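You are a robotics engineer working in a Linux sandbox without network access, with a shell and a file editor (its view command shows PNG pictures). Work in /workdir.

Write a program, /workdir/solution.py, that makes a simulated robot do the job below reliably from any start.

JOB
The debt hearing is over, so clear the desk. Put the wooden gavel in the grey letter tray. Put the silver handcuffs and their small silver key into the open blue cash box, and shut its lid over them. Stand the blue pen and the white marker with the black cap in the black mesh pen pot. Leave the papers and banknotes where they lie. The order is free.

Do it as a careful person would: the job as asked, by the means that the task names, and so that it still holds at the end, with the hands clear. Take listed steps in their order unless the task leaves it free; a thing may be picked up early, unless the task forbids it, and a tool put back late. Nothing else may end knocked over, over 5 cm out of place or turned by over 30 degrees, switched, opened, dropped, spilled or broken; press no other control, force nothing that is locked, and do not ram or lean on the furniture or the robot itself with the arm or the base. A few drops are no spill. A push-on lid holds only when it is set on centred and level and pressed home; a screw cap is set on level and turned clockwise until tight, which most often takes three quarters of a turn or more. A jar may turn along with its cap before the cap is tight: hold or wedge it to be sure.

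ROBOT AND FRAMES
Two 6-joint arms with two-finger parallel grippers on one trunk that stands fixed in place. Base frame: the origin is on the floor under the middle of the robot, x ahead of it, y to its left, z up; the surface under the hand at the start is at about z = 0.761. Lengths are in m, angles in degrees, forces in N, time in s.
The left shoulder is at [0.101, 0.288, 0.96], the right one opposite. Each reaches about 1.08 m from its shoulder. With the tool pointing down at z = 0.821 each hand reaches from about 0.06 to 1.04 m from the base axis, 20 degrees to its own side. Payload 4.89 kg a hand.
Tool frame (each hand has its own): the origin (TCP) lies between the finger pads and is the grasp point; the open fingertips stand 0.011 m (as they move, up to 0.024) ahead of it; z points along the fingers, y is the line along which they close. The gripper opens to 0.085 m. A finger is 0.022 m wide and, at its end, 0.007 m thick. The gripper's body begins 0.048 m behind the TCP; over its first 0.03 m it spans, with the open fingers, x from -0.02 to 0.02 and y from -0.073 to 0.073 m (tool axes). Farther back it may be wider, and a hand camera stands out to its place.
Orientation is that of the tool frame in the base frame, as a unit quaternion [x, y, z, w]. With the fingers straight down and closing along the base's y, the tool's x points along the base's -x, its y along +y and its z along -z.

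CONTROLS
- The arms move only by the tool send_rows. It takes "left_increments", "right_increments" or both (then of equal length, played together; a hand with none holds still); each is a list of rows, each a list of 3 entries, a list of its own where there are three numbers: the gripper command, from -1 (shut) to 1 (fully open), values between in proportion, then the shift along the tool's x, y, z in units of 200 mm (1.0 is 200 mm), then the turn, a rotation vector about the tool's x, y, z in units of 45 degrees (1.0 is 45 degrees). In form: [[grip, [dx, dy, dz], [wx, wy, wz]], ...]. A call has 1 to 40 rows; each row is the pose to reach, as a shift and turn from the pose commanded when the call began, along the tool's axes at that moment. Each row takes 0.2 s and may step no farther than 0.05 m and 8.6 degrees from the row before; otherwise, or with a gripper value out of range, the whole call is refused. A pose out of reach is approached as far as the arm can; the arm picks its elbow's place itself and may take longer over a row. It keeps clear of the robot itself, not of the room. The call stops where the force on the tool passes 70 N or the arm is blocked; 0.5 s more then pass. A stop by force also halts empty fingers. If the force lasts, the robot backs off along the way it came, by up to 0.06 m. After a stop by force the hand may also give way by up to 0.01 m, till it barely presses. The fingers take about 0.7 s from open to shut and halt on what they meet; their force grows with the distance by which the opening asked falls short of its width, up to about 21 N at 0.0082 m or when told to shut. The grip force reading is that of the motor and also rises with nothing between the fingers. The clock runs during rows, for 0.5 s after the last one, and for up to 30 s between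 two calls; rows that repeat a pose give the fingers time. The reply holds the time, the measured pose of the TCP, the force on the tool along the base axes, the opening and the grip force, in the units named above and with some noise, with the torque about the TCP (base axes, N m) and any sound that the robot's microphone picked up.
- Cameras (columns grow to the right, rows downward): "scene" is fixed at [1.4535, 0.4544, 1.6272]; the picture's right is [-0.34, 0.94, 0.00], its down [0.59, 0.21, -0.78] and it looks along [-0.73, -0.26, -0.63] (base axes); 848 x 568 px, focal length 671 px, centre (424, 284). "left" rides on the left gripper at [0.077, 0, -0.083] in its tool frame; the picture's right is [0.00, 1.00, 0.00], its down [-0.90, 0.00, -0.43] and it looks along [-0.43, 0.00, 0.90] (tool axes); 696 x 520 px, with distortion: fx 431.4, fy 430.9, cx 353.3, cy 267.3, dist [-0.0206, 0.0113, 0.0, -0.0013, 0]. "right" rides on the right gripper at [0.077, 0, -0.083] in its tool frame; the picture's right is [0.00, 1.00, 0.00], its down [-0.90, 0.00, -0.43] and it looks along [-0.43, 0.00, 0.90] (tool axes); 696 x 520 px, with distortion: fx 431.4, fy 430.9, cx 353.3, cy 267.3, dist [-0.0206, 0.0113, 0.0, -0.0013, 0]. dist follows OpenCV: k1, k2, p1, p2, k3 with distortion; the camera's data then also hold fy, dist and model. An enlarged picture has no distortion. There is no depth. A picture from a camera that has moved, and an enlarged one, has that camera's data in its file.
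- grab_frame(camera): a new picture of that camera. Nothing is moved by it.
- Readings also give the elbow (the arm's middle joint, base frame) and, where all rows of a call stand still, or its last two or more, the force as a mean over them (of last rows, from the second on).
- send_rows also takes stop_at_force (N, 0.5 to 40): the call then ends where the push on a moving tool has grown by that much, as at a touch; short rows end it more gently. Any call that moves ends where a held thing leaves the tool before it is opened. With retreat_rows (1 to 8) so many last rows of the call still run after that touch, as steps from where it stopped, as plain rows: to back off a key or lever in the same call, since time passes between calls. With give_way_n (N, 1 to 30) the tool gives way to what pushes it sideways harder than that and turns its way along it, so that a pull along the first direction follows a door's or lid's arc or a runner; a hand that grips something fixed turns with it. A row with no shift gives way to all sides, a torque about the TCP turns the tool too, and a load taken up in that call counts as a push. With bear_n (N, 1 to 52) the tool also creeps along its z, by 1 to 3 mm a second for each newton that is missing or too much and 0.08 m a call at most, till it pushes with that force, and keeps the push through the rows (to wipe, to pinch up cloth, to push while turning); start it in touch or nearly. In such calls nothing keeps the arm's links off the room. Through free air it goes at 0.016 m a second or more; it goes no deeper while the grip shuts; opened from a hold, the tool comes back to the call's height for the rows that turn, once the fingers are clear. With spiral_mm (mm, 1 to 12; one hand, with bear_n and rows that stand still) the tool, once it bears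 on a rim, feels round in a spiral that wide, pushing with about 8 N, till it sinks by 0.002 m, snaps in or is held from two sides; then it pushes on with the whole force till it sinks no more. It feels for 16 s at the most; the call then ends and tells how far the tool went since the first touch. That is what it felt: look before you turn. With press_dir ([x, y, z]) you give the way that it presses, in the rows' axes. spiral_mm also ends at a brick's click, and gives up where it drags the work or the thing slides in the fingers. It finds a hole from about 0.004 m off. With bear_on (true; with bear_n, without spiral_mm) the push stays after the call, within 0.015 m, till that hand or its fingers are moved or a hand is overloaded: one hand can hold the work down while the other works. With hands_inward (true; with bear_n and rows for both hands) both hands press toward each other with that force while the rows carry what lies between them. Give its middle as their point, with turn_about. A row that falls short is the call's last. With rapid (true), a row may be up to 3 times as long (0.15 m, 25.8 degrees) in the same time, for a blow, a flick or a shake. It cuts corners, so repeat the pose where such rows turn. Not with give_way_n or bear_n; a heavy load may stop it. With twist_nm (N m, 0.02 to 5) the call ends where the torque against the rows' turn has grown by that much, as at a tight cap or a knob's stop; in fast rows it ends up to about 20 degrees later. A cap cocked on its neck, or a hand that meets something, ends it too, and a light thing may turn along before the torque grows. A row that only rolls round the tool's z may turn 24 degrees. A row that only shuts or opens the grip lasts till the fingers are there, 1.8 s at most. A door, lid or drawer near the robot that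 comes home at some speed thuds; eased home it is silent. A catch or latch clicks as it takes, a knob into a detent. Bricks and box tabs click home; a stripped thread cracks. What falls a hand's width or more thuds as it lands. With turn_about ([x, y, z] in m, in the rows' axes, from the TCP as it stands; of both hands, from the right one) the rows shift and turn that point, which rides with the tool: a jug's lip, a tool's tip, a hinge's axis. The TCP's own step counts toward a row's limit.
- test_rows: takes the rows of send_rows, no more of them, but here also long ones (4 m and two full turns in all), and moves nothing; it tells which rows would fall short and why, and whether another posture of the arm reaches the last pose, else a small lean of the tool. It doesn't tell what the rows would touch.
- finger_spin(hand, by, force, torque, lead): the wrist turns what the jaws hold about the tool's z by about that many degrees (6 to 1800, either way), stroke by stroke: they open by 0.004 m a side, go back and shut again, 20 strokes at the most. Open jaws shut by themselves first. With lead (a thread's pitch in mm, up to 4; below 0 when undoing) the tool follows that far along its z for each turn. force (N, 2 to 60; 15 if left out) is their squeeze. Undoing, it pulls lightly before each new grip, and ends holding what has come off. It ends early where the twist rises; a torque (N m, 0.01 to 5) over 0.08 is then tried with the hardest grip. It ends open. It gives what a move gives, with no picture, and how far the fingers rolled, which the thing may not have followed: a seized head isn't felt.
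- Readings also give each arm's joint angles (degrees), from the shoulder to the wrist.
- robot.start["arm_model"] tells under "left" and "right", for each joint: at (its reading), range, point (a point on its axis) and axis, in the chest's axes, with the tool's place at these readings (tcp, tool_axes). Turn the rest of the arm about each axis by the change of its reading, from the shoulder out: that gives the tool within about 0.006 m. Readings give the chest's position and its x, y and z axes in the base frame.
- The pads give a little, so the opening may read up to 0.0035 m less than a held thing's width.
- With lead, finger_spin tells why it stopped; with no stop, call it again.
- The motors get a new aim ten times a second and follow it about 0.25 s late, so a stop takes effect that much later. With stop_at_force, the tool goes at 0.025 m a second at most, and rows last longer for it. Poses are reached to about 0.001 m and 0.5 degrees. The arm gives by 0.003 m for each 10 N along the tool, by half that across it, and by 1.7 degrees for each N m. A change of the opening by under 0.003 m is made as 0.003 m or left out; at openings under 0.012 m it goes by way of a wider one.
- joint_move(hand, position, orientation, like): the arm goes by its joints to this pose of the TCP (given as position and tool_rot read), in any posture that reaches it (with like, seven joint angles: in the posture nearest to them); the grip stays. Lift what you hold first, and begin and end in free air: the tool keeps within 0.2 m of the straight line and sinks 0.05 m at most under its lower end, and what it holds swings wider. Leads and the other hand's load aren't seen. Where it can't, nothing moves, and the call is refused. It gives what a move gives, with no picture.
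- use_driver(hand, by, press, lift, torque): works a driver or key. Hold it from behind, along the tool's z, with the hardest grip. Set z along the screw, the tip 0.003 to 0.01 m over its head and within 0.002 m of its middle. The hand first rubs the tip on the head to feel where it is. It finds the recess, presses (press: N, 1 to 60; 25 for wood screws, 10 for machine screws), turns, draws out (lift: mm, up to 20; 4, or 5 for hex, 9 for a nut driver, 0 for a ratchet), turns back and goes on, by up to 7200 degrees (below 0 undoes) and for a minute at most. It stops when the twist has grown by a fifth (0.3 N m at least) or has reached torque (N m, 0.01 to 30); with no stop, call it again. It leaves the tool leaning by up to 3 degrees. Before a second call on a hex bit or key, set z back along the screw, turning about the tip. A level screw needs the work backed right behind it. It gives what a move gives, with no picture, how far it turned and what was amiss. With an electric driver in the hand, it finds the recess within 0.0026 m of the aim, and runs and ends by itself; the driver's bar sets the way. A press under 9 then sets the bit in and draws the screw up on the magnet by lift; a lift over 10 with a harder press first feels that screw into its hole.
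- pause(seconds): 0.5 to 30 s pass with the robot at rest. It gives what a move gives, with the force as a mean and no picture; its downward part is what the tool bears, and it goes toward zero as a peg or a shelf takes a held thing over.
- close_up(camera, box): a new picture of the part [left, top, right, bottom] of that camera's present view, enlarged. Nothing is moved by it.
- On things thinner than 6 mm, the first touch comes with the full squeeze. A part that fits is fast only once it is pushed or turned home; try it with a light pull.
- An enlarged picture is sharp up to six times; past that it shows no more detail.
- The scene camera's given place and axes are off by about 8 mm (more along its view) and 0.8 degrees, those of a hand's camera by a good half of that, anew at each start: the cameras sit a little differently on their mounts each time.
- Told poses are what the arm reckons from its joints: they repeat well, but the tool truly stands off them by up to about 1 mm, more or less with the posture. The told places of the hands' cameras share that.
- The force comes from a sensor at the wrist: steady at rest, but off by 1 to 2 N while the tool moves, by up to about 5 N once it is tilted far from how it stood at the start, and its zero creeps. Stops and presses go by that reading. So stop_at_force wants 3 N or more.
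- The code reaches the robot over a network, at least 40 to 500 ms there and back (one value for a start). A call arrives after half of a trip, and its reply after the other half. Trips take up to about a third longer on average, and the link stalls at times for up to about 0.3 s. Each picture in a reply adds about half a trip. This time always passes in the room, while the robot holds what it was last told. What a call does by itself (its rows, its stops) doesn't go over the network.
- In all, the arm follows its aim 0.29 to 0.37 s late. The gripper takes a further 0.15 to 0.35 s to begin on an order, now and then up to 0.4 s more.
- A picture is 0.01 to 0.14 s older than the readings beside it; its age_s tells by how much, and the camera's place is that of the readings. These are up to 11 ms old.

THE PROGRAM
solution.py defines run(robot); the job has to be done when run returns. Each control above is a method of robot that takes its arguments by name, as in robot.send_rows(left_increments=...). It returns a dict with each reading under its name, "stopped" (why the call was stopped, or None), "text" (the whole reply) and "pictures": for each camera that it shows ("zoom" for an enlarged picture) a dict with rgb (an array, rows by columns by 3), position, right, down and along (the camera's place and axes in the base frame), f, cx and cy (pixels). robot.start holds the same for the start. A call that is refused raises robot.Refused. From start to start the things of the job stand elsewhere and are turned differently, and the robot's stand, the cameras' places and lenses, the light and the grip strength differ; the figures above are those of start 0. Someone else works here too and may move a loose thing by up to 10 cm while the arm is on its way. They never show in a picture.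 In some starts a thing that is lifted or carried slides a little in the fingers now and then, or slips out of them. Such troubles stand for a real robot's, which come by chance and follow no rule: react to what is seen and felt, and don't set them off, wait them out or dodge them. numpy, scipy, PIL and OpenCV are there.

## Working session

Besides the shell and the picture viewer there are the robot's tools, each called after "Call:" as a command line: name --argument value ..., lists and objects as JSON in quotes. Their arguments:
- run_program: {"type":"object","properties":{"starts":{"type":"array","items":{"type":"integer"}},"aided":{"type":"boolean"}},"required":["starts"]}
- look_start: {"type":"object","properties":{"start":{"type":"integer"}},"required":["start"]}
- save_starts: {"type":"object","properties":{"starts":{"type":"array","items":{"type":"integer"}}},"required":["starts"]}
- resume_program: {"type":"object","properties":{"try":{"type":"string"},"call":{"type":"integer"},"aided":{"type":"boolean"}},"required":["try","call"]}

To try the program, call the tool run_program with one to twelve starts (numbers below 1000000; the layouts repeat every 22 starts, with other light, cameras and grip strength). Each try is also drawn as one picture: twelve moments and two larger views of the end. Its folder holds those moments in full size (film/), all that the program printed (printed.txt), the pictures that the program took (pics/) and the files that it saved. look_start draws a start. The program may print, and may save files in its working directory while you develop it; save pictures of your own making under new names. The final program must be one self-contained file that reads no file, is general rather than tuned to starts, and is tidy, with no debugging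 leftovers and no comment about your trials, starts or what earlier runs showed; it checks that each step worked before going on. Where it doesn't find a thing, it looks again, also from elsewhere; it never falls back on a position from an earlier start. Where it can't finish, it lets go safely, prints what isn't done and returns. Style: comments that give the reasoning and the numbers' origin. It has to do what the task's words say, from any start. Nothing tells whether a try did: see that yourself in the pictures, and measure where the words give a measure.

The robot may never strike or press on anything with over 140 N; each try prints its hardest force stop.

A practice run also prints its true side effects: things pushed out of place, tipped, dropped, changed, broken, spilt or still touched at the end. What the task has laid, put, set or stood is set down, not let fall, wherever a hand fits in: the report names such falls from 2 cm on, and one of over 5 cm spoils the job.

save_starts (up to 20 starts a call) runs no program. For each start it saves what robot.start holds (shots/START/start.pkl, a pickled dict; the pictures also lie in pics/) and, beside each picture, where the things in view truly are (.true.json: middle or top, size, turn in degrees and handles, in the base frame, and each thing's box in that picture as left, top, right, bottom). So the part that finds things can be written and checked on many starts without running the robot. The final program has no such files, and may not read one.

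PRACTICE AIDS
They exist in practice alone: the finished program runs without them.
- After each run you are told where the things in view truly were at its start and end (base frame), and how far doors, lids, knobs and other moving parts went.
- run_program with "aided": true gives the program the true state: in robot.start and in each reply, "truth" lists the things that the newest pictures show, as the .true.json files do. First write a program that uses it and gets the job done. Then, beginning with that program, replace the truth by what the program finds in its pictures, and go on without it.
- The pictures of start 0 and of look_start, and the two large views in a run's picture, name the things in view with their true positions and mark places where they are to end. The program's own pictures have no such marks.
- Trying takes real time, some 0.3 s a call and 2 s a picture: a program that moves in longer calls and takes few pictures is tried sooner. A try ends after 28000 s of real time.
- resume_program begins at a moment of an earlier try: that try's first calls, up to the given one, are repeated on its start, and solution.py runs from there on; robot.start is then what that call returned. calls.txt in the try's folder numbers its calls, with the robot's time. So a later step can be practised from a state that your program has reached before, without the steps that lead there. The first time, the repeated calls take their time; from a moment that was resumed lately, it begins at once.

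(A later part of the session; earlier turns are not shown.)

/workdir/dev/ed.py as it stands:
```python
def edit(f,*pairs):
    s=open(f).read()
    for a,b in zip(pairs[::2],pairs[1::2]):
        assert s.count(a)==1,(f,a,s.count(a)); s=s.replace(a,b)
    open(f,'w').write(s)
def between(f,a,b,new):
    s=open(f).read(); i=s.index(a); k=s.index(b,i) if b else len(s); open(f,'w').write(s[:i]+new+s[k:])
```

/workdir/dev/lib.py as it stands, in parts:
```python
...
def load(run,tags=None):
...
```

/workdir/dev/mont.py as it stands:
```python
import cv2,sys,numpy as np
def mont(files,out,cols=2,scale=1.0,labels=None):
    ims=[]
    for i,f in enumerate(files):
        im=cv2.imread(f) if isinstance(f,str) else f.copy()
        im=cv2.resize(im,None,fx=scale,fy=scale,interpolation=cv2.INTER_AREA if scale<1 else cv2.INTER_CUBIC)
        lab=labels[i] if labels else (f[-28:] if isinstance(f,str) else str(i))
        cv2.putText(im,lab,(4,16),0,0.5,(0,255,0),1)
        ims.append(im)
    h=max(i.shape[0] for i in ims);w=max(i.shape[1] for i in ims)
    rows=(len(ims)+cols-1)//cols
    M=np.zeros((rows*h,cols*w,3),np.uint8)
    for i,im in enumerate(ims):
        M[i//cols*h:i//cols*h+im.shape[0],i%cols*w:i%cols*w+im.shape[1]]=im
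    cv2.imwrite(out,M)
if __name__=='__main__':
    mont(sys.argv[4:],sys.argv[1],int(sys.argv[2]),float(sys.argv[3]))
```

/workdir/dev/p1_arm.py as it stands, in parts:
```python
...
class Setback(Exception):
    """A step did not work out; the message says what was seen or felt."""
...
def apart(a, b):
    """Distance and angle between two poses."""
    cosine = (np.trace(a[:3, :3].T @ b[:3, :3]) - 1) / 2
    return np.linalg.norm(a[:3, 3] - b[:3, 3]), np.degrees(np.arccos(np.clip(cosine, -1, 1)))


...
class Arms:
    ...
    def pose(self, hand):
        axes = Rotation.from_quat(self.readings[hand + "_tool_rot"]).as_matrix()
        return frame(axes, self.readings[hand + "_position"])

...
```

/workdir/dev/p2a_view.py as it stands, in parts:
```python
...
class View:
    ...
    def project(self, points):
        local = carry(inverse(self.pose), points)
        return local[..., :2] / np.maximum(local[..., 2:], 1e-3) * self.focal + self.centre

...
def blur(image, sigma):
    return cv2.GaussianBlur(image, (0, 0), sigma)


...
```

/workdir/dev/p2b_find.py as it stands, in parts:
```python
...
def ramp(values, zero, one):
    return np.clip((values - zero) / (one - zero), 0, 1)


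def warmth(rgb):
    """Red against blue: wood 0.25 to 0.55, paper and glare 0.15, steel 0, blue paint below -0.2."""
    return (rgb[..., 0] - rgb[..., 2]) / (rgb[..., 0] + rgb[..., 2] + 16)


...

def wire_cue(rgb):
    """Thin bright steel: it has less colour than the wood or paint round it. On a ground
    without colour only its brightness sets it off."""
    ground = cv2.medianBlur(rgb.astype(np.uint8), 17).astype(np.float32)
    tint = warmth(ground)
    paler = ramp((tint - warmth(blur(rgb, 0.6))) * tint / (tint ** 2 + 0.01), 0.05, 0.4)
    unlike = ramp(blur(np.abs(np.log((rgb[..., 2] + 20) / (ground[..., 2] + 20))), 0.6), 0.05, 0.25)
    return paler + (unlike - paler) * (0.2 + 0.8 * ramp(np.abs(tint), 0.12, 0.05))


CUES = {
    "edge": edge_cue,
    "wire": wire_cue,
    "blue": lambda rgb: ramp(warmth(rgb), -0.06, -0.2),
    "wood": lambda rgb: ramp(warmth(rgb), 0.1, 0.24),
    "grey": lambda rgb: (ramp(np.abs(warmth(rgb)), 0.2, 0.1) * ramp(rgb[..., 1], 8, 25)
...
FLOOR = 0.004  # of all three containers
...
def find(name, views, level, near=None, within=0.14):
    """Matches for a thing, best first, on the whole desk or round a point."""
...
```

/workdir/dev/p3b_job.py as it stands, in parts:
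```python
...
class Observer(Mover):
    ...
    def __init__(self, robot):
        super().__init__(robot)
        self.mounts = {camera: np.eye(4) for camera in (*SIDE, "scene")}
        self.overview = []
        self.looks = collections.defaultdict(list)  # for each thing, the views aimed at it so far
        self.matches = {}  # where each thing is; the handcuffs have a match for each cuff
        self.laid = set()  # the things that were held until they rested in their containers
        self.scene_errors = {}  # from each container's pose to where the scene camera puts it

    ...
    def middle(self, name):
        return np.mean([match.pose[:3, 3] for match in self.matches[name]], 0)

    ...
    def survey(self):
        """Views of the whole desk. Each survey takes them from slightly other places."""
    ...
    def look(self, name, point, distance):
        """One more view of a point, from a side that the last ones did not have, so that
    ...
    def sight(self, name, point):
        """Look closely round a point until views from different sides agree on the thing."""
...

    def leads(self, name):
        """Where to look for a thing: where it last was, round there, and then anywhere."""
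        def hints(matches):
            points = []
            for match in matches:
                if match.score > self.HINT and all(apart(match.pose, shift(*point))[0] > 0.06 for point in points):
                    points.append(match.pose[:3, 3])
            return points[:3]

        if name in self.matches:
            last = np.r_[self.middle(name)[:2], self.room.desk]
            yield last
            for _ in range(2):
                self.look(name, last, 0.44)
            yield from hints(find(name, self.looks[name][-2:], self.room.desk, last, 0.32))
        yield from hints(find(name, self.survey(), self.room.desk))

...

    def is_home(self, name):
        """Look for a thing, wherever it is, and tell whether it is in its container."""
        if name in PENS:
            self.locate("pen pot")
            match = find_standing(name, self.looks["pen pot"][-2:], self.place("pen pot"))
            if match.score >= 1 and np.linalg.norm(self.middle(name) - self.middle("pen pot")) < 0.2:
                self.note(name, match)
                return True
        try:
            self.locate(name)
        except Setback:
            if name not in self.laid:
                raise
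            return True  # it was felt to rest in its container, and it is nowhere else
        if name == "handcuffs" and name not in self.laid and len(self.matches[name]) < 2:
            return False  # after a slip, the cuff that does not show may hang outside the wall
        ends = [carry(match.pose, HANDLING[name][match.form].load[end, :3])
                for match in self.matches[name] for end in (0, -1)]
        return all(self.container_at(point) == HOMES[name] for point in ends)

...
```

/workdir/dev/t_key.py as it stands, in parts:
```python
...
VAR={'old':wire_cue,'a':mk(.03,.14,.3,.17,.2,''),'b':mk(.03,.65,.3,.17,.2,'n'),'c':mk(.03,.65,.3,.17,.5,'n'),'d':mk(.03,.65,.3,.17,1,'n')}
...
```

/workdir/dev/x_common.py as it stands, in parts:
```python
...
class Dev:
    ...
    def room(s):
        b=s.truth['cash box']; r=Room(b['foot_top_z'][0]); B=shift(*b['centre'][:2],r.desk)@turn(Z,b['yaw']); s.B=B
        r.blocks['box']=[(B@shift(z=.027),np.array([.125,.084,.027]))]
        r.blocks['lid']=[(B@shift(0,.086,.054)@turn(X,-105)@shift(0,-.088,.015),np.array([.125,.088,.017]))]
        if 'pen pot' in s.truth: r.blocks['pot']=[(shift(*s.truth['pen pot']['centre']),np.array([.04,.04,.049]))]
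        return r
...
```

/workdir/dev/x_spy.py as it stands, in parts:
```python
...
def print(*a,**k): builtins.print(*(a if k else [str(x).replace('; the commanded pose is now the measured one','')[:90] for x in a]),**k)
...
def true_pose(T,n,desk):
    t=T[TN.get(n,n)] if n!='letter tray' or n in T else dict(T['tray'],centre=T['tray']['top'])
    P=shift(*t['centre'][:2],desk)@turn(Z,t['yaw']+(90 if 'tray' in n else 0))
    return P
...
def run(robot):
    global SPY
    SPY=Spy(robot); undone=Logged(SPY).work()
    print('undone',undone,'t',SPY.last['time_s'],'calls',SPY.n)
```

```bash
cd /workdir/dev && cat lib.py t_find.py t_crop.py x_spy.py mk.sh ed.py ev.sh; ls ../runs | tail -30
```

```text
import sys,glob,pickle,time,os
sys.path.insert(0,'/workdir/dev')
from mont import mont
for f in ('p1_arm','p2a_view','p2b_find','p3a_handling','p3b_job'):
    exec(compile(open(f'/workdir/dev/{f}.py').read(),f'/workdir/dev/{f}.py','exec'))
TN={'marker':'marker pen','key':'handcuff key','cuff':'handcuffs'}
def true_pose(T,n,desk):
    t=T[TN.get(n,n)] if n!='letter tray' or n in T else dict(T['tray'],centre=T['tray']['top'])
    P=shift(*t['centre'][:2],desk)@turn(Z,t['yaw']+(90 if 'tray' in n else 0))
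    return P
def true_matches(P,n):
    return [Match(P@shift(.099,.021)@turn(Z,-79.4),1.2,0),Match(P@shift(-.011,.006)@turn(Z,-36.1),1.2,2)] if n=='handcuffs' else [Match(P,1.2,0)]
def load(run,tags=None):
    if not run.startswith('/'): run=sorted(glob.glob('/workdir/runs/'+run))[-1]
    L=[]; f=open(run+'/log.pkl','rb')
    m,z=pickle.load(open(run+'/cal.pkl','rb')) if os.path.exists(run+'/cal.pkl') else ({h:np.eye(4) for h in SIDE},.761)
    while True:
        try: l=pickle.load(f)
        except EOFError: break
        if tags and not any(l['tag'].startswith(t) for t in tags): continue
        l['pic']['rgb']=cv2.imdecode(l['pic']['rgb'],1)
        if l['hand'] in SIDE:
            h=l['hand']; l['view']=View(h,l['pic'],m,min(l['read'][h+'_gripper_width'],.085))
            l['tool']=frame(Rotation.from_quat(l['read'][h+'_tool_rot']).as_matrix(),l['read'][h+'_position'])
        L.append(l)
    return L,z
from lib import *
from multiprocessing import Pool
cv2.setNumThreads(1)
# t_find.py names mode runs... ; mode: s survey, n near pairs + single views
SHAPES.update({k+' cuff'+('' if f>0 else '-'):v for (k,f),v in CUFFS.items()})
def truths(T,n,z):
    if 'cuff' not in n: return [true_pose(T,n,z)]
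    t=T['handcuffs']; P=shift(*t['centre'][:2],z)@turn(Z,t['yaw'])
    return [P@shift(.099,.021)@turn(Z,-79.4),P@shift(-.011,.006)@turn(Z,-36.1)][n.startswith('long'):2-n.startswith('round')]
def rate(n,V,T,z,near,count):
    Ps=truths(T,n,z); S=SHAPES[n]; S.least=0; t=T.get(TN.get(n,'handcuffs' if 'cuff' in n else n)); lev=z
    if near and n=='key': lev=t['centre'][2]-.002
    M=S.find(V,lev,Ps[0][:3,3] if near else None,count=count); good=[];bad=[]
    for m in M:
        P=min(Ps,key=lambda P:apart(P,m.pose)[0]); d=np.linalg.norm((P-m.pose)[:2,3]); a=apart(P,m.pose)[1]*(n!='pen pot')
        if (d<.012 and a<25) or d>S.radius: (good if d<.012 else bad).append((m.score,d*1000,a,m.pose[:2,3].round(2)))
    return (' '.join('%.2f(%.1f,%.0f)'%g[:3] for g in good) or 'MISS')+'/'+('%.2f'%bad[0][0]+(str(bad[0][3])+('' if bad[0][1]>60 else '~') if not good or bad[0][0]>good[-1][0]-.1 else '') if bad else '-')
def one(run):
    out=[]; t=time.time()
    if 's' in mode:
        L,z=load(run,['start','survey']); V=[l['view'] for l in L if 'view' in l]
        out+=[rate(n,V,L[-1]['truth'],z,False,6) for n in names]
    for n in names:
      if 'n' in mode:
        L,z=load(run,['take '+('handcuffs' if 'cuff' in n else n)]); L=[l for l in L if 'view' in l][:3]
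        if len(L)==3: out+=['N',rate(n,[l['view'] for l in L[:2]],L[1]['truth'],z,True,4),'H',rate(n,[L[2]['view']],L[2]['truth'],z,True,4)]
    return run.split('/')[-1][2:].replace('_start','/')+' '+' '.join(out)+' %.0fs'%(time.time()-t)
if __name__=='__main__':
    names=sys.argv[1].split(','); mode=sys.argv[2]
    runs=[r for g in sys.argv[3:] or ['011*','012*'] for r in sorted(glob.glob('/workdir/runs/'+g))]
    with Pool(2) as p: print('\n'.join(p.map(one,runs,1)))
from lib import *
# t_crop.py truthname size cols RUN:n,n,n ...   (crops round a thing's true place)
ims=[];lab=[]; name,size,cols=sys.argv[1],int(sys.argv[2]),int(sys.argv[3])
for a in sys.argv[4:]:
    run,ns=a.split(':'); ns=list(map(int,ns.split(',')))
    for l in load(run)[0]:
        if l['n'] in ns and 'view' in l:
            c=l['view'].project(np.array(l['truth'][name]['centre']))
            ims.append(cv2.getRectSubPix(l['view'].rgb[...,::-1].copy(),(size,size),tuple(map(float,c)))); lab.append(run[4:]+' %d'%l['n'])
mont(ims,'/workdir/dev/m1.png',cols,min(1,300/size),lab)


import pickle,time,traceback,builtins
def print(*a,**k): builtins.print(*(a if k else [str(x).replace('; the commanded pose is now the measured one','')[:90] for x in a]),**k)
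TN={'marker':'marker pen','key':'handcuff key'}
def true_pose(T,n,desk):
    t=T[TN.get(n,n)] if n!='letter tray' or n in T else dict(T['tray'],centre=T['tray']['top'])
    P=shift(*t['centre'][:2],desk)@turn(Z,t['yaw']+(90 if 'tray' in n else 0))
    return P
class Spy:
    """wraps the robot: logs every call and picture"""
    def __init__(s,r):
        s.r=r; s.start=r.start; s.Refused=r.Refused; s.truth={}; s.n=0; s.f=open('log.pkl','wb'); s.t=open('trace.txt','w'); s.tag='start'; s.last=r.start; s.keep(r.start)
    def say(s,*a): print(s.n,s.tag,*a,file=s.t,flush=True)
    def keep(s,rep):
        now={t['name']:t for t in rep.get('truth') or []}
        for k,t in now.items():
            o=s.truth.get(k)
            if o and 'centre' in t and np.linalg.norm(np.subtract(o['centre'],t['centre']))>.004: s.say('  truth',k,t['centre'],t.get('yaw'),t.get('tilt'),t.get('now',''))
        s.truth.update(now)
        for cam,p in (rep.get('pictures') or {}).items():
            q=dict(p); q['rgb']=cv2.imencode('.png',p['rgb'])[1]
            pickle.dump(dict(n=s.n,tag=s.tag,hand=cam,pic=q,read={k:v for k,v in s.last.items() if k not in('pictures','truth')},truth=dict(s.truth),now=now),s.f); s.f.flush()
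    def __getattr__(s,name):
        def call(**k):
            rep=getattr(s.r,name)(**k); s.n+=1
            if 'left_position' in rep: s.last=rep
            if name=='send_rows':
                h='left' if 'left_increments' in k else 'right'
                s.say(h[0],'t%.0f'%rep['time_s'],np.round(rep[h+'_position'],4).tolist(),'w',rep[h+'_gripper_width'],'F',rep[h+'_ft_force'],k.get('stop_at_force',''),rep['stopped'] or '',rep.get('heard') or '')
            if name=='test_rows' and 'fall short' in rep['text']: s.say('TEST',rep['text'][:300].replace('\n',' '))
            s.keep(rep); return rep
        return call

def brief(m): return '(%.3f %.3f y%.0f s%.2f f%d)'%(*m.pose[:2,3],heading(m.pose[:,0]),m.score,m.form)
_find,_score_at,_standing=find,score_at,find_standing
def find(name,views,level,near=None,within=0.14):
    t=time.process_time(); M=_find(name,views,level,near,within)
    tr=SPY.truth.get(TN.get(name,name),{})
    SPY.say('FIND',name,views[0].camera[0],len(views),*map(brief,M[:4 if name=='handcuffs' else 2]),'true',tr.get('centre'),tr.get('yaw'),'%.1fs'%(time.process_time()-t)); return M
def score_at(name,m,views):
    v=_score_at(name,m,views); SPY.say('SCORE',name,views[0].camera[0],round(v,2)); return v
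def find_standing(name,views,pot):
    m=_standing(name,views,pot); SPY.say('STANDING',name,brief(m),SPY.truth.get(TN.get(name,name),{}).get('centre')); return m
class Logged(Job):
    def persist(s,subject,step,*a):
        s.robot.tag=subject
        def logged(*a):
            try: return step(*a)
            except (Setback,s.robot.Refused) as e:
                s.robot.say('SETBACK',str(e)[:150],'/'.join(f.name for f in traceback.extract_tb(e.__traceback__)[1:])); raise
        r=super().persist(subject,logged,*a)
        if subject=='survey': pickle.dump((s.mounts,s.room.desk),open('cal.pkl','wb')); s.robot.say('DESK',s.room.desk)
        s.robot.say('RESULT',r); return r
    def take(s,h):
        s.robot.say('TAKE',h.name,h.hand,brief(h.match),'lean %.0f'%lean_of(h.tool),np.round(h.grip.pose[:3,3],3),'z %.4f'%h.tool[2,3]); super().take(h)
    def set_down(s,h,way):
        s.robot.say('SET',np.round((way[-1]@h.in_hand)[:3,3],4),'lean %.0f'%lean_of(way[-1]@h.in_hand)); super().set_down(h,way)
    def swing_lid(s):
        T=s.robot.truth
        if T: s.robot.say('INBOX',*[(k[:9],np.round(carry(inverse(s.place('cash box')),T[k]['centre']),3).tolist()) for k in ('handcuffs','right cuff','handcuff key') if k in T])
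        super().swing_lid()
    def lay_aside(s,h): s.robot.say('ASIDE'); super().lay_aside(h)
    def draw_clear(s,n): s.robot.say('DRAW'); super().draw_clear(n)
def run(robot):
    global SPY
    SPY=Spy(robot); undone=Logged(SPY).work()
    print('undone',undone,'t',SPY.last['time_s'],'calls',SPY.n)
#!/bin/bash
# mk.sh [extra files]: build solution.py
cd /workdir/dev; cat p1_arm.py p2a_view.py p2b_find.py p3a_handling.py p3b_job.py "$@" > ../solution.py; python -m py_compile ../solution.py; wc -l ../solution.py
def edit(f,*pairs):
    s=open(f).read()
    for a,b in zip(pairs[::2],pairs[1::2]):
        assert s.count(a)==1,(f,a,s.count(a)); s=s.replace(a,b)
    open(f,'w').write(s)
def between(f,a,b,new):
    s=open(f).read(); i=s.index(a); k=s.index(b,i) if b else len(s); open(f,'w').write(s[:i]+new+s[k:])
#!/bin/bash
# ev.sh RUNGLOB [regex]: events only
for d in /workdir/runs/$1; do echo "== $(basename $d)"; grep -E "${2:-SETBACK|TAKE|ASIDE|DRAW|RESULT False}" $d/trace.txt | sed -e 's/stopped in row \([0-9]*\) ([a-z]* hand): /STOP\1 /; s/the force on the tool changed.*tool got/touch/; s/; the commanded pose is now the measured one//; s/, / /g' | cut -c1-${3:-170}; done
012_start112
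012_start115
012_start118
012_start123
012_start128
012_start130
013_start115
013_start128
014_start110
014_start112
014_start115
014_start128
014_start16
015_start0
015_start2
015_start5
015_start6
016_start19
016_start2
016_start4
017_start45
017_start47
017_start51
017_start52
017_start53
017_start55
017_start56
017_start57
017_start59
017_start60
```

```bash
cd /workdir/dev && grep -E "FIND key" ../runs/017_start47/trace.txt | cut -c1-150 | head -30; python - <<'E'
from lib import *
L,z=load('017_start47')
ims=[];lab=[]
for l in L:
    if 'view' in l and 'handcuff key' in l['truth']:
        c=l['view'].project(np.array(l['truth']['handcuff key']['centre']))
        if 20<c[0]<676 and 20<c[1]<500:
            ims.append(cv2.resize(cv2.getRectSubPix(l['view'].rgb[...,::-1].copy(),(90,90),tuple(map(float,c))),None,fx=2,fy=2)); lab.append('%d'%l['n'])
print(len(ims)); mont(ims[:24],'/workdir/dev/m1.png',8,1,lab[:24])
E
```

```text
36 survey FIND key l 12 (0.685 -0.700 y-76 s0.90 f0) (0.681 -0.691 y-96 s0.80 f0) true [0.341, -0.079, 0.772] 83.0 3.9s
172 key FIND key r 2 (0.712 -0.595 y93 s0.32 f0) (0.826 -0.784 y-71 s0.27 f0) true [0.341, -0.079, 0.772] 83.0 0.1s
175 key FIND key r 3 (0.826 -0.784 y-71 s0.27 f0) (0.820 -0.772 y117 s0.25 f0) true [0.341, -0.079, 0.772] 83.0 0.2s
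178 key FIND key r 4 (0.620 -0.610 y168 s0.66 f0) (0.607 -0.614 y-0 s0.60 f0) true [0.341, -0.079, 0.772] 83.0 0.2s
184 key FIND key r 2 (0.643 -0.562 y78 s0.88 f0) (0.641 -0.573 y-95 s0.81 f0) true [0.341, -0.079, 0.772] 83.0 0.4s
191 key FIND key r 2 (0.546 -0.661 y172 s0.61 f0) (0.528 -0.663 y173 s0.60 f0) true [0.341, -0.079, 0.772] 83.0 0.1s
194 key FIND key r 3 (0.534 -0.427 y-115 s0.65 f0) (0.639 -0.498 y111 s0.49 f0) true [0.341, -0.079, 0.772] 83.0 0.2s
197 key FIND key r 4 (0.534 -0.427 y-115 s0.64 f0) (0.643 -0.524 y109 s0.51 f0) true [0.341, -0.079, 0.772] 83.0 0.2s
231 key FIND key l 10 (1.049 -0.328 y-71 s0.62 f0) (0.674 -0.644 y82 s0.59 f0) true [0.341, -0.079, 0.772] 83.0 3.1s
237 key FIND key r 2 (0.638 -0.574 y-83 s0.29 f0) (0.620 -0.624 y23 s0.29 f0) true [0.341, -0.079, 0.772] 83.0 0.1s
240 key FIND key r 3 (0.638 -0.572 y-83 s0.38 f0) (0.633 -0.560 y109 s0.28 f0) true [0.341, -0.079, 0.772] 83.0 0.2s
243 key FIND key r 4 (0.634 -0.560 y109 s0.25 f0) (0.627 -0.570 y77 s0.23 f0) true [0.341, -0.079, 0.772] 83.0 0.2s
249 key FIND key r 2 (0.485 -0.656 y175 s0.59 f0) (0.467 -0.579 y-116 s0.58 f0) true [0.341, -0.079, 0.772] 83.0 0.4s
283 key FIND key l 10 (0.901 0.324 y137 s0.66 f0) (0.692 -0.701 y79 s0.61 f0) true [0.341, -0.079, 0.772] 83.0 2.4s
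289 key FIND key r 2 (0.619 -0.792 y-123 s0.43 f0) (0.606 -0.798 y53 s0.37 f0) true [0.341, -0.079, 0.772] 83.0 0.1s
292 key FIND key r 3 (0.803 -0.662 y96 s0.40 f0) (0.793 -0.644 y92 s0.37 f0) true [0.341, -0.079, 0.772] 83.0 0.2s
295 key FIND key r 4 (0.697 -0.582 y-92 s0.47 f0) (0.699 -0.573 y76 s0.45 f0) true [0.341, -0.079, 0.772] 83.0 0.2s
301 key FIND key r 2 (0.640 -0.533 y-71 s0.75 f0) (0.637 -0.501 y-64 s0.75 f0) true [0.341, -0.079, 0.772] 83.0 0.4s
307 key FIND key r 2 (0.500 -0.636 y175 s0.72 f0) (0.513 -0.639 y-161 s0.65 f0) true [0.341, -0.079, 0.772] 83.0 0.1s
310 key FIND key r 3 (0.635 -0.502 y-77 s0.45 f0) (0.633 -0.483 y88 s0.43 f0) true [0.341, -0.079, 0.772] 83.0 0.1s
313 key FIND key r 4 (0.516 -0.664 y-161 s0.56 f0) (0.510 -0.660 y176 s0.54 f0) true [0.341, -0.079, 0.772] 83.0 0.2s
347 key FIND key l 10 (0.682 -0.698 y80 s0.66 f0) (0.882 0.051 y70 s0.59 f0) true [0.341, -0.079, 0.772] 83.0 3.2s
353 key FIND key r 2 (0.710 -0.580 y125 s0.28 f0) (0.826 -0.784 y-70 s0.28 f0) true [0.341, -0.079, 0.772] 83.0 0.1s
356 key FIND key r 3 (0.826 -0.784 y-70 s0.28 f0) (0.820 -0.772 y117 s0.27 f0) true [0.341, -0.079, 0.772] 83.0 0.2s
359 key FIND key r 4 (0.611 -0.609 y21 s0.53 f0) (0.602 -0.614 y-3 s0.47 f0) true [0.341, -0.079, 0.772] 83.0 0.2s
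365 key FIND key r 2 (0.641 -0.550 y84 s0.79 f0) (0.638 -0.559 y-91 s0.71 f0) true [0.341, -0.079, 0.772] 83.0 0.4s
372 key FIND key r 2 (0.575 -0.665 y-1 s0.72 f0) (0.522 -0.671 y-4 s0.60 f0) true [0.341, -0.079, 0.772] 83.0 0.1s
375 key FIND key r 3 (0.592 -0.670 y179 s0.52 f0) (0.640 -0.500 y111 s0.51 f0) true [0.341, -0.079, 0.772] 83.0 0.2s
378 key FIND key r 4 (0.592 -0.670 y179 s0.40 f0) (0.501 -0.669 y173 s0.29 f0) true [0.341, -0.079, 0.772] 83.0 0.2s
412 key FIND key l 10 (0.901 0.324 y138 s0.71 f0) (0.688 -0.699 y81 s0.62 f0) true [0.341, -0.079, 0.772] 83.0 3.1s
73
```

View /workdir/dev/m1.png

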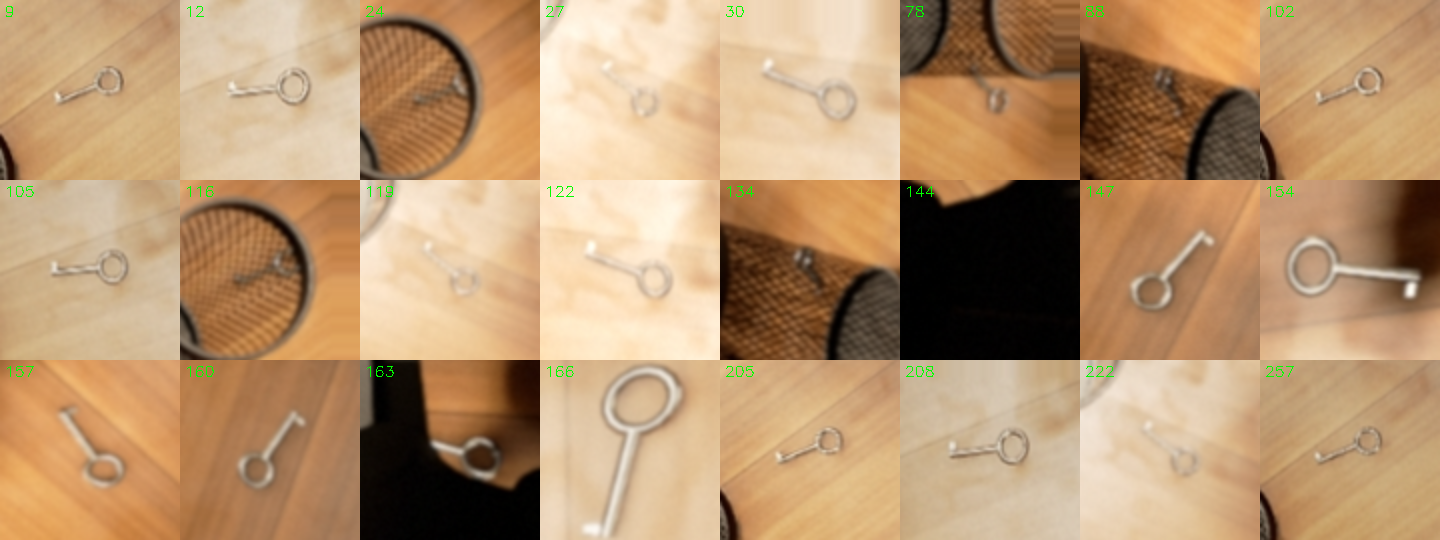

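```bash
cd /workdir/dev && cat > t_key2.py <<'E'
from t_key import *
cv2.setNumThreads(1)
def two(run):
    L,z=load(run,['key']); L=[l for l in L if 'view' in l][:40]; out=[]
    for a,b in zip(L,L[1:]):
        if 'handcuff key' not in a['truth']: continue
        ca,cb=(np.array(l['truth']['handcuff key']['centre']) for l in (a,b))
        if np.linalg.norm(ca-cb)>.002 or max(l['read'][l['hand']+'_gripper_width'] for l in (a,b))>.002: continue
        if any(np.linalg.norm(l['view'].pose[:3,3]-ca)>.36 or np.abs(l['view'].project(ca)-(350,200)).max()>170 for l in (a,b)): continue
        inbox=ca[2]-z>.004
        lev=z+(FLOOR if inbox else 0); r=[inbox]
        for k in ('old','a'):
            CUES['wire']=VAR[k]; M=find('key',[a['view'],b['view']],lev,ca)
            g=[m for m in M if np.linalg.norm((m.pose[:3,3]-ca)[:2])<.006]; P=true_pose(b['truth'],'key',lev)
            r+=[g[0].score if g else 0, max([m.score for m in M if np.linalg.norm((m.pose[:3,3]-ca)[:2])>.03],default=0), apart(g[0].pose,P)[0]*1000 if g else 0]
        out.append((run[-11:],b['n'],np.round(r,2)))
    return out
if __name__=='__main__':
    from multiprocessing import Pool
    runs=sorted(glob.glob('/workdir/runs/01[57]_*'))
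    for o in Pool(2).map(two,runs,1):
        for r in o: print(*r)
    L,z=load('017_start47',['survey']); CUES['wire']=VAR['a']
    for l in L:
        if 'view' in l: print(l['n'],[(m.pose[:2,3].round(2).tolist(),round(m.score,2)) for m in find('key',[l['view']],z)[:2]])
E
python t_key2.py
```

```text
/015_start0 77 [0.   1.41 0.   0.7  1.44 0.   0.37]
/015_start0 107 [1.   1.   0.69 1.22 1.04 0.76 0.76]
/015_start2 73 [0.   1.45 0.   0.64 1.45 0.   0.49]
/015_start2 104 [1.   1.31 0.54 0.68 1.45 0.   0.96]
/015_start5 94 [0.   1.43 0.   0.74 1.4  0.   0.99]
/015_start5 123 [1.   1.44 0.   2.   1.37 0.   1.75]
/015_start6 100 [0.   1.18 0.   0.8  1.43 0.   1.4 ]
/015_start6 128 [1.   1.42 0.55 1.65 1.31 0.56 0.95]
017_start45 101 [0.   1.31 0.   0.88 1.3  0.   1.42]
017_start45 129 [1.   1.35 0.   0.7  1.34 0.   0.75]
017_start51 74 [0.   1.39 0.   0.97 1.41 0.   1.06]
017_start51 103 [1.   1.21 0.6  1.07 1.32 0.79 1.85]
017_start52 75 [0.   1.3  0.   1.93 1.29 0.   1.8 ]
017_start52 101 [1.   1.44 0.   2.3  1.44 0.86 2.15]
017_start53 92 [0.   1.18 0.66 0.68 1.31 0.65 1.85]
017_start53 117 [1.   1.31 0.77 1.63 1.46 0.   0.52]
017_start55 76 [0.   1.43 0.   0.15 1.39 0.89 0.26]
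017_start55 104 [1.   1.3  0.   1.54 1.37 0.71 0.9 ]
017_start56 74 [0.   1.34 0.   0.42 1.46 0.   0.24]
017_start56 101 [1.   1.4  0.   0.47 1.4  0.   0.84]
017_start57 75 [0.   1.36 0.   0.79 1.44 0.   0.9 ]
017_start57 104 [1.   0.   0.65 0.   1.05 0.71 1.31]
017_start57 107 [1.   1.11 0.75 2.12 1.25 0.86 0.55]
017_start59 74 [0.   1.43 0.   0.77 1.42 0.   0.75]
017_start59 99 [1.   1.25 0.7  2.06 1.46 0.73 0.88]
017_start60 74 [0.   1.37 0.   0.76 1.44 0.   1.57]
017_start60 101 [1.   1.4  0.   0.23 1.45 0.   0.29]
6 [([0.2, 0.34], np.float64(0.8)), ([0.2, 0.38], np.float64(0.78))]
9 [([0.34, -0.08], np.float64(1.27)), ([0.36, 0.18], np.float64(0.77))]
12 [([0.34, -0.08], np.float64(1.36)), ([0.33, -0.06], np.float64(0.86))]
15 [([1.08, 0.07], np.float64(0.87)), ([1.06, -0.29], np.float64(0.83))]
18 [([1.14, 0.54], np.float64(0.64)), ([1.14, 0.5], np.float64(0.54))]
24 [([0.19, -0.33], np.float64(0.72)), ([0.23, -0.39], np.float64(0.69))]
27 [([0.41, -0.61], np.float64(0.84)), ([0.3, -0.15], np.float64(0.68))]
30 [([0.34, -0.08], np.float64(0.88)), ([0.28, 0.31], np.float64(0.72))]
33 [([1.19, -0.25], np.float64(0.79)), ([0.94, 0.21], np.float64(0.51))]
36 [([0.47, -0.67], np.float64(0.62)), ([1.05, -0.33], np.float64(0.6))]
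```

```bash
cd /workdir/dev && python - <<'E'
from ed import *
between('p2b_find.py','def wire_cue(rgb):','CUES = {','''def wire_cue(rgb):
    """Thin bright steel: it has less colour than the wood or paint round it. In glare, or on
    another ground with little colour, only its brightness sets it off."""
    ground = cv2.medianBlur(rgb.astype(np.uint8), 17).astype(np.float32)
    tint = warmth(ground)
    paler = ramp((tint - warmth(blur(rgb, 0.6))) * tint / (tint ** 2 + 0.01), 0.05, 0.4)
    contrast = np.abs(np.log((rgb + 20) / (ground + 20)))
    unlike = ramp(blur(np.maximum(contrast[..., 0], contrast[..., 2]), 0.6), 0.03, 0.14)
    return paler + (unlike - paler) * (0.2 + 0.8 * ramp(np.abs(tint), 0.3, 0.17))


''')
between('p3b_job.py','    def leads(self, name):','    def is_home(self, name):','''    def hints(self, name, matches):
        """The three most promising spots. One that was followed up in vain before moves down the list."""
        def promise(match):
            return match.score - 0.2 * sum(apart(match.pose, pose)[0] < 0.04 for pose in self.dead_ends[name])

        first = len(self.dead_ends[name])
        for match in sorted(matches, key=promise, reverse=True):
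            followed = self.dead_ends[name][first:]
            if (promise(match) > self.HINT and len(followed) < 3
                    and all(apart(match.pose, pose)[0] > 0.06 for pose in followed)):
                yield match.pose[:3, 3]
                self.dead_ends[name].append(match.pose)

    def leads(self, name):
        """Where to look for a thing: where it last was, round there, and then anywhere."""
        desk = self.room.desk
        if name in self.matches:
            last = np.r_[self.middle(name)[:2], desk]
            yield last
            for _ in range(2):
                self.look(name, last, 0.44)
            yield from self.hints(name, find(name, self.looks[name][-2:], desk, last, 0.32))
        views = self.survey()
        yield from self.hints(name, find(name, views, desk))
        # Glare or something tall may spoil most views of a thing that one view shows plainly.
        yield from self.hints(name, [match for view in views for match in find(name, [view], desk)])

    def locate(self, name):
        if not any(self.sight(name, point) for point in self.leads(name)):
            raise Setback(f"no sign of the {name} on the desk")

''')
edit('p3b_job.py','''        self.matches = {}  # where''','''        self.dead_ends = collections.defaultdict(list)  # for each thing, where it was sought in vain
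        self.matches = {}  # where''')
E
cat p3a_handling.py; sed -n 315,335p p3b_job.py; cat t_dry.py
```

```text
# ---------------------------------------------------------------------------
# How each thing is taken and where it is set down
# ---------------------------------------------------------------------------

HOMES = {"gavel": "letter tray", "key": "cash box", "handcuffs": "cash box", "pen": "pen pot", "marker": "pen pot"}
CONTAINERS = ("cash box", "letter tray", "pen pot")

# pose: the tool in the thing's frame. opening: the fingers' gap on the way down.
# width: what the gap reads when the thing is held.
Grip = collections.namedtuple("Grip", "pose opening width cost")
# way: the thing's poses, in the container's frame, from outside it down to where it rests.
Berth = collections.namedtuple("Berth", "way cost")
# load: balls round the carried thing, in its own frame. laying: its way down onto the bare desk.
Handling = collections.namedtuple("Handling", "load grips berths laying", defaults=[[shift(z=0.08), np.eye(4)]])

FINGER_HALF_WIDTH = 0.011
HOVER = 0.045  # from here the camera sees the gripping place just past the fingertips
FLIPS = (0, 180)  # the camera may be on either side
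LID_GAP = 0.07  # between the fingers, with 2 cm to spare on each side of the lid


def pinch(x, pitch, flip, opening=0.01):
    """A grip across a thing's length with the fingers' lowest corner on the desk at x,
    and the hand leaning toward +x by `pitch`."""
    return (shift(x) @ turn(Y, pitch) @ shift(-np.sign(pitch) * FINGER_HALF_WIDTH) @ turn(Z, flip)
            @ DOWN @ shift(z=-tip_reach(opening)))


def key_handling():
    """The fingers ride up over the thin ring and bit, and are as wide as the bare shaft is
    long, so they take the shaft with one corner only. That hold is under 2 mm deep; the key
    is therefore brought over the box's wall as low as can be."""
    grips = [Grip(pinch(x, pitch, flip), 0.02, 0.0036, abs(pitch) / 60)
             for x, pitch in ((-0.003, 22), (-0.005, 38), (-0.01, -24), (-0.008, -38)) for flip in FLIPS]
    walls = [shift(x, -BOX_HALF[1]) @ turn(Z, 90) for x in (-0.06, 0, 0.06)]
    walls += [shift(0, -0.02) @ turn(Z, end) @ shift(-BOX_HALF[0]) for end in FLIPS]
    berths = []
    for wall, yaw in itertools.product(walls, range(0, 360, 30)):
        inside = 0.008 + max(0.021 * abs(np.cos(np.radians(yaw))), 0.012)
        steps = [(-0.05, BOX_RIM + 0.005), (inside, BOX_RIM + 0.005), (0.055, 0.025), (0.055, FLOOR)]
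        berths.append(Berth([wall @ shift(x, 0, z) @ turn(Z, yaw) for x, z in steps], 0))
    return Handling(np.array([(x, 0, 0.009, 0.009) for x in (-0.012, 0.012)]), grips, berths)


def chain_arc(cuff):
    """Where the chain's upper end goes, in a cuff's frame, to raise that cuff about its far
    rim with the chain plumb. Any other way drags it, and with it the papers that it lies on."""
    return [(cuff.eye + cuff.length * (np.cos(angle) - 1), 0, CHAIN + cuff.length * np.sin(angle))
            for angle in np.radians([0, 30, 55, 75, 90])]


def cuff_grip(cuff, along, pitch, roll, flip):
    wall = (shift(*cuff.cheek[:2], 0.0125 * abs(np.sin(np.radians(roll)))) @ turn(Z, cuff.face * (along - 90))
            @ shift(cuff.cheek[2] - 0.006) @ turn(Z, 90 * cuff.face))
    return Grip(wall @ turn(X, roll) @ pinch(0.008 * np.sign(pitch), pitch, flip), 0.022, 0.011,
                abs(along - 10) / 40 + (16 + np.hypot(pitch, roll) / 5 if pitch or roll else 0))


def cuff_handling(cuff, other):
    """One cuff is taken by its cheek, with a finger inside the ring and well away from the
    release lever. It stays level; the other one hangs below its eye and is laid down first.
    Only upright fingers grip the whole height of the cheek, so the hand leans no more than
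    reach demands, and never away from the eye: that way the load twists the cuff out."""
    leans = [(0, 0), (12, 0), (22, 0), (0, -10), (0, 10), (0, -18), (0, 18), (12, -10), (12, 10)]
    grips = [cuff_grip(cuff, along, *lean, flip) for along in (-18, 10, 34) for lean in leans for flip in FLIPS]

    def laying(landing, eye, yaw):
        """The held cuff's poses from where the hanging one lands, at x = `landing`, to its rest."""
        eyes = [*carry(shift(landing + other.length - other.eye), chain_arc(other)[::-1]), (*eye, 0.03), (*eye, 0)]
        return [shift(*point) @ turn(Z, yaw) @ shift(-cuff.eye) for point in eyes]

    # Stretched out they are longer than the box, so the held cuff is folded back beside the chain.
    berths = []
    tilts = [(X, 0), (X, 15), (X, -15), (Y, 15), (Y, -15)]  # for a hand at full stretch or close to the lid
    for end, yaw, tilt in itertools.product(FLIPS, range(-90, 91, 30), tilts):
        eye = (0.076, 0.038 * np.sin(np.radians(yaw)))
        way = [shift(0, -0.005, FLOOR + abs(tilt[1]) / 1500) @ turn(Z, end) @ pose @ turn(*tilt)
               for pose in laying(-0.07, eye, yaw)]
        above = shift(z=BOX_RIM + 0.035) @ way[0]
        berths += [Berth([shift(*outward) @ above, above, *way], abs(abs(yaw) - 70) / 120 + abs(tilt[1]) / 12)
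                   for outward in (-0.13 * Y, carry(turn(Z, end), -0.1 * X))]
    load = [(0, 0, 0.034, 0.034), (cuff.eye, 0, -0.05, 0.015), (cuff.eye, 0, 0.01 - CHAIN - other.length, 0.04)]
    way = laying(-0.11, (other.length + CHAIN - 0.1, 0), 180)  # on the desk there is room to stretch them out
    return Handling(np.array(load), grips, berths, [shift(z=0.07) @ way[0], *way])


def gavel_handling(upright):
    """Taken by the sloping handle, just before or behind its bead, where it balances; the
    fingertips pass its axis by 12 mm. It lies so far out that the hand has to lean.
    Along the tray's diagonal it has 3 cm to spare on every side."""
    slope = heading((0.1, handle_height(0, upright) - handle_height(0.1, upright)))
    rolls = [roll for roll in (0, -14, 14, -28, 28, -40, 40) if upright or abs(roll) < 20]
    grips = [Grip(shift(x, 0, handle_height(x, upright)) @ turn(Y, slope) @ turn(X, roll) @ turn(Y, pitch - slope)
                  @ turn(Z, flip) @ DOWN @ shift(z=(0.012 if upright else 0.007) - tip_reach(0.01)),
                  0.036, 0.012, (pitch ** 2 + 2 * roll ** 2) / 2000)
             for x, pitch in ((-0.034, -20), (-0.034, 0), (-0.071, 10), (-0.071, 25), (-0.071, 40))
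             for roll in rolls for flip in FLIPS]
    berths = [Berth([shift(z=z) @ turn(Z, yaw + end) for z in (TRAY_RIM + 0.025, FLOOR)], (28 - abs(yaw)) / 20)
              for yaw in (-28, -14, 0, 14, 28) for end in FLIPS]
    handle = [(x, 0, handle_height(x, upright), 0.012) for x in np.linspace(-0.08, 0.13, 9)]
    return Handling(np.array([(GAVEL_HEAD, 0, 0.035, 0.036), *handle]), grips, berths)


def pen_handling(length, radius):
    """Taken near one end with the fingers slanting toward the other, the foot, so that the
    hand leans only moderately when the pen stands. It is set down already leaning, as it
    will stay, and its foot passes the rim near the middle of the pot."""
    grips = [Grip(turn(Z, end) @ pinch(0.026 - length / 2, -pitch, flip), 2 * radius + 0.014, 2 * radius,
                  abs(pitch - 28) / 40) for end in FLIPS for pitch in (15, 28, 42) for flip in FLIPS]
    berths = []
    for way, lean, aside in itertools.product(range(0, 360, 30), (8, 18), (-0.02, 0, 0.02)):
        attitude = turn(Y, 90 - lean) @ shift(-length / 2, 0, -radius)
        foot = np.tan(np.radians(lean)) * (POT_RIM - FLOOR) / 2
        feet = [(0, aside / 2, POT_RIM + 0.04), (0, aside / 2, POT_RIM - 0.005),
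                (foot / 3, aside, 0.7 * POT_RIM), (foot, aside, FLOOR)]
        berths.append(Berth([turn(Z, way) @ shift(*place) @ attitude for place in feet],
                            (18 - lean) / 10 + abs(aside) * 20))
    load = np.linspace((radius - length / 2, 0, radius, radius), (length / 2 - radius, 0, radius, radius), 12)
    return Handling(load, grips, berths)


# As in SHAPES, one entry for each way that a thing can lie.
HANDLING = {"gavel": [gavel_handling(upright) for upright in (True, False)],
            "key": [key_handling()],
            "handcuffs": [cuff_handling(cuff, other) for cuff, other in zip(CUFFS, CUFFS[::-1])],
            **{name: [pen_handling(pen.length, pen.radius)] for name, pen in PENS.items()}}


def blocks_of(name, pose):
    """The room that a thing takes up, unless it is as low as the desk's other clutter."""
    def block(place, half_x, half_y, height):
        return pose @ place @ shift(z=height / 2), np.array([half_x, half_y, height / 2])

    def walls(half_x, half_y, height):
        return [wall for side in (-1, 1) for wall in (block(shift(side * half_x), 0.002, half_y, height),
                                                      block(shift(0, side * half_y), half_x, 0.002, height))]

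    if name == "cash box":
        lid = HINGE @ turn(X, -LID_OPEN) @ shift(0, -LID_REACH / 2)
        return {name: walls(*BOX_HALF, BOX_RIM), "lid": [block(lid, BOX_HALF[0], LID_REACH / 2, LID_THICKNESS)]}
    if name == "shut lid":
        return {"lid": [block(np.eye(4), *BOX_HALF, BOX_TOP)]}
    if name == "letter tray":
        return {name: walls(*TRAY_HALF, TRAY_RIM)}
    if name == "pen pot":
        return {name: [block(turn(Z, yaw) @ shift(POT_RADIUS - 0.002), 0.002, 0.016, POT_RIM)
                       for yaw in range(0, 360, 45)]}
    if name == "gavel":
        return {name: [block(shift(GAVEL_HEAD), 0.023, 0.033, 0.07), block(shift(0.02), 0.12, 0.01, 0.035)]}
    if name in PENS:
        length, radius = PENS[name][:2]
        return {name: [block(np.eye(4), length / 2, radius, 2 * radius)]}
    return {}


def lid_path(box, along, tilt, slant, flip):
    """Tool poses that shut the lid with the open fingers astride its front edge.

    First the hand swings with the lid. Past upright the lid sinks onto the lower finger;
    from there the hand keeps its tilt and lets it down until that finger just clears the rim,
    and then draws the finger out, so that the lid slides down it.
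    """
    path = []
    for angle in np.linspace(LID_OPEN, 8, 25):
        edge = carry(box @ HINGE @ turn(X, -angle), (along, -LID_REACH, 0))
        axes = (box @ turn(X, min(90 - angle, tilt)))[:3, :3]
        # The edge's distance from the lower finger, and from that finger's tip.
        play = np.interp(angle, (60, LID_OPEN), (0, (LID_GAP - LID_THICKNESS) / 2))
        depth = np.interp(angle, (10, 60), (0.015, 0.024))
        path.append(frame(axes, edge) @ shift(0, LID_GAP / 2 - play, -depth) @ pinch(0, slant, flip, LID_GAP))
    return [path[0] @ shift(z=-0.05), *path, shift(*(-0.03 * box[:3, 1])) @ path[-1]]

    def mistrust(self, poses):
        """For each pose a cost that steers the next attempt away from those that failed."""
        poses = np.reshape(poses, (-1, 4, 4))
        return sum((np.linalg.norm(poses[:, :3, 3] - mishap[:3, 3], axis=1) < 0.025)
                   * (0.5 + (np.abs(poses - mishap).max((1, 2)) < 0.1)) for mishap in self.mishaps)

    # Planning ---------------------------------------------------------------

    def way_costs(self, hold, ways):
        """How hard each way of setting down is; `ways` holds the thing's poses along each.
        A pen that already stands in the pot gives way, so it may be brushed if need be."""
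        poses = ways.reshape(-1, 4, 4)
        balls = np.hstack([moved_balls(poses, hold.handling.load),
                           moved_balls(poses @ hold.in_hand, hand_balls(hold.grip.opening))])
        costs = (self.strain(hold.hand, poses @ hold.in_hand, hold.grip.opening, skip=(hold.name, *PENS))
                 + 3 * ramp(self.room.gap(balls, (hold.name, HOMES[hold.name])), 0.012, -0.008)).reshape(len(ways), -1)
        return (costs.max(1) + costs.mean(1) + self.mistrust(ways[:, -1] @ hold.in_hand)
                + 3 * np.linalg.norm((ways[:, 0] - hold.match.pose)[:, :2, 3], axis=1))

    def best_berth(self, hold):
"""kinematic dry run of the whole job on every layout, with things displaced at random"""
from lib import *
from table import truth
import traceback
class Fake:
    def __init__(s,st): s.start=st; s.r={k:v for k,v in st.items() if k!='pictures'}; s.rows=0
    def send_rows(s,**k):
        h='left' if 'left_increments' in k else 'right'; R=k[h+'_increments']; s.rows+=len(R)+4
        P=[np.eye(4)]+[frame(Rotation.from_rotvec(np.array(w)*45,degrees=True).as_matrix(),np.array(d)*.2) for g,d,w in R]
        for a,b in zip(P,P[1:]): assert apart(a,b)[0]<.05 and apart(a,b)[1]<8.6,apart(a,b)
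        T=frame(Rotation.from_quat(s.r[h+'_tool_rot']).as_matrix(),s.r[h+'_position'])@P[-1]
        s.r={**s.r,h+'_position':T[:3,3],h+'_tool_rot':Rotation.from_matrix(T[:3,:3]).as_quat(),h+'_gripper_width':(R[-1][0]+1)/2*.085,'stopped':None}; return s.r
    def test_rows(s,**k): return {'text':''}
    def pause(s,**k): return s.r
class V: pass
class Dry(Job):
    def snap(s,c): v=V(); v.pose=s.tool@CAMERA; return v
    def feel(s,path,force=4,speed=.024):
        s.move(path if speed>.02 else [shift(z=.01)@path[-1]]); return speed<.02
    def check_held(s,h): s.arms.readings[s.hand+'_gripper_width']=h.grip.width
    def sight(s,n,p):
        for i in range(2): s.look(n,np.r_[p[:2],.761],SHAPES[n][0].view_distance)
        return True
    def is_home(s,n):
        if n in PENS:
            s.locate('pen pot')
            if s.place(n)[2,3]>.8: return True
        s.locate(n); return s.container_at(s.middle(n))==HOMES[n]
    def containers_moved(s): return False
    def untidiness(s,p): return (p[...,0]>.74)*1.
    def take(s,h):
        s.out.append(h.name[0]+h.hand[0])
        s.use(h.hand)
        if h.name=='handcuffs': P=s.best_lift(h)[1]; s.out[-1]+='(f%d p%.0f>%.0f pull%.0f)'%(h.match.form,lean_of(h.tool),lean_of(P[-1]),max(apart(p,within_reach(h.hand,p))[0] for p in P)*1000)
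        super().take(h)
    def lay_aside(s,h): s.out.append('>'); super().lay_aside(h)
import lib; lib.score_at=lambda *a:1
def one(s):
    rng=np.random.default_rng(seed*100+s)
    j=Dry(Fake(pickle.load(open(f'/workdir/shots/{s}/start.pkl','rb')))); T=truth(s); out=j.out=[]; t=time.time()
    if s+22<40: T={**truth(s+22),**T}
    j.survey()
    for n in SHAPES:
        while True:
            P=shift(*(unit(rng.normal(size=2))*amp*(1 if n in HOMES else .3)))@true_pose(T,n,.761)@turn(Z,rng.uniform(-1,1)*amp*250)
            if n not in HOMES or not amp or (j.room.gap(moved_balls(P[None],HANDLING[n][0].load))[0]>.002 and P[0,3]>.23): break
        j.note(n,*true_matches(P,n))
    for n in ('gavel','key','handcuffs','lid','marker','pen'):
        try:
            if n=='lid': j.shut_lid(); out.append('L'+j.hand[0]); continue
            for i in range(4):
                m=len(j.mishaps)
                if j.clear_away(n): break
                if len(j.mishaps)>m: out.append('!')
        except Setback as e:
            out.append('[%s %s: %s]'%(n,'/'.join(f.name for f in traceback.extract_tb(e.__traceback__)[2:]),str(e)[:22])); j.load=None; j.rise(.1)
    return '%d %s %ds %ds'%(s,' '.join(out),j.robot.rows//5,round(time.time()-t))
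if __name__=='__main__':
    amp=float(sys.argv[1]); seed=int(sys.argv[2])
    from multiprocessing import Pool
    with Pool(2) as p: print('\n'.join(p.map(one,list(map(int,sys.argv[3:] or range(22))),1)))
```

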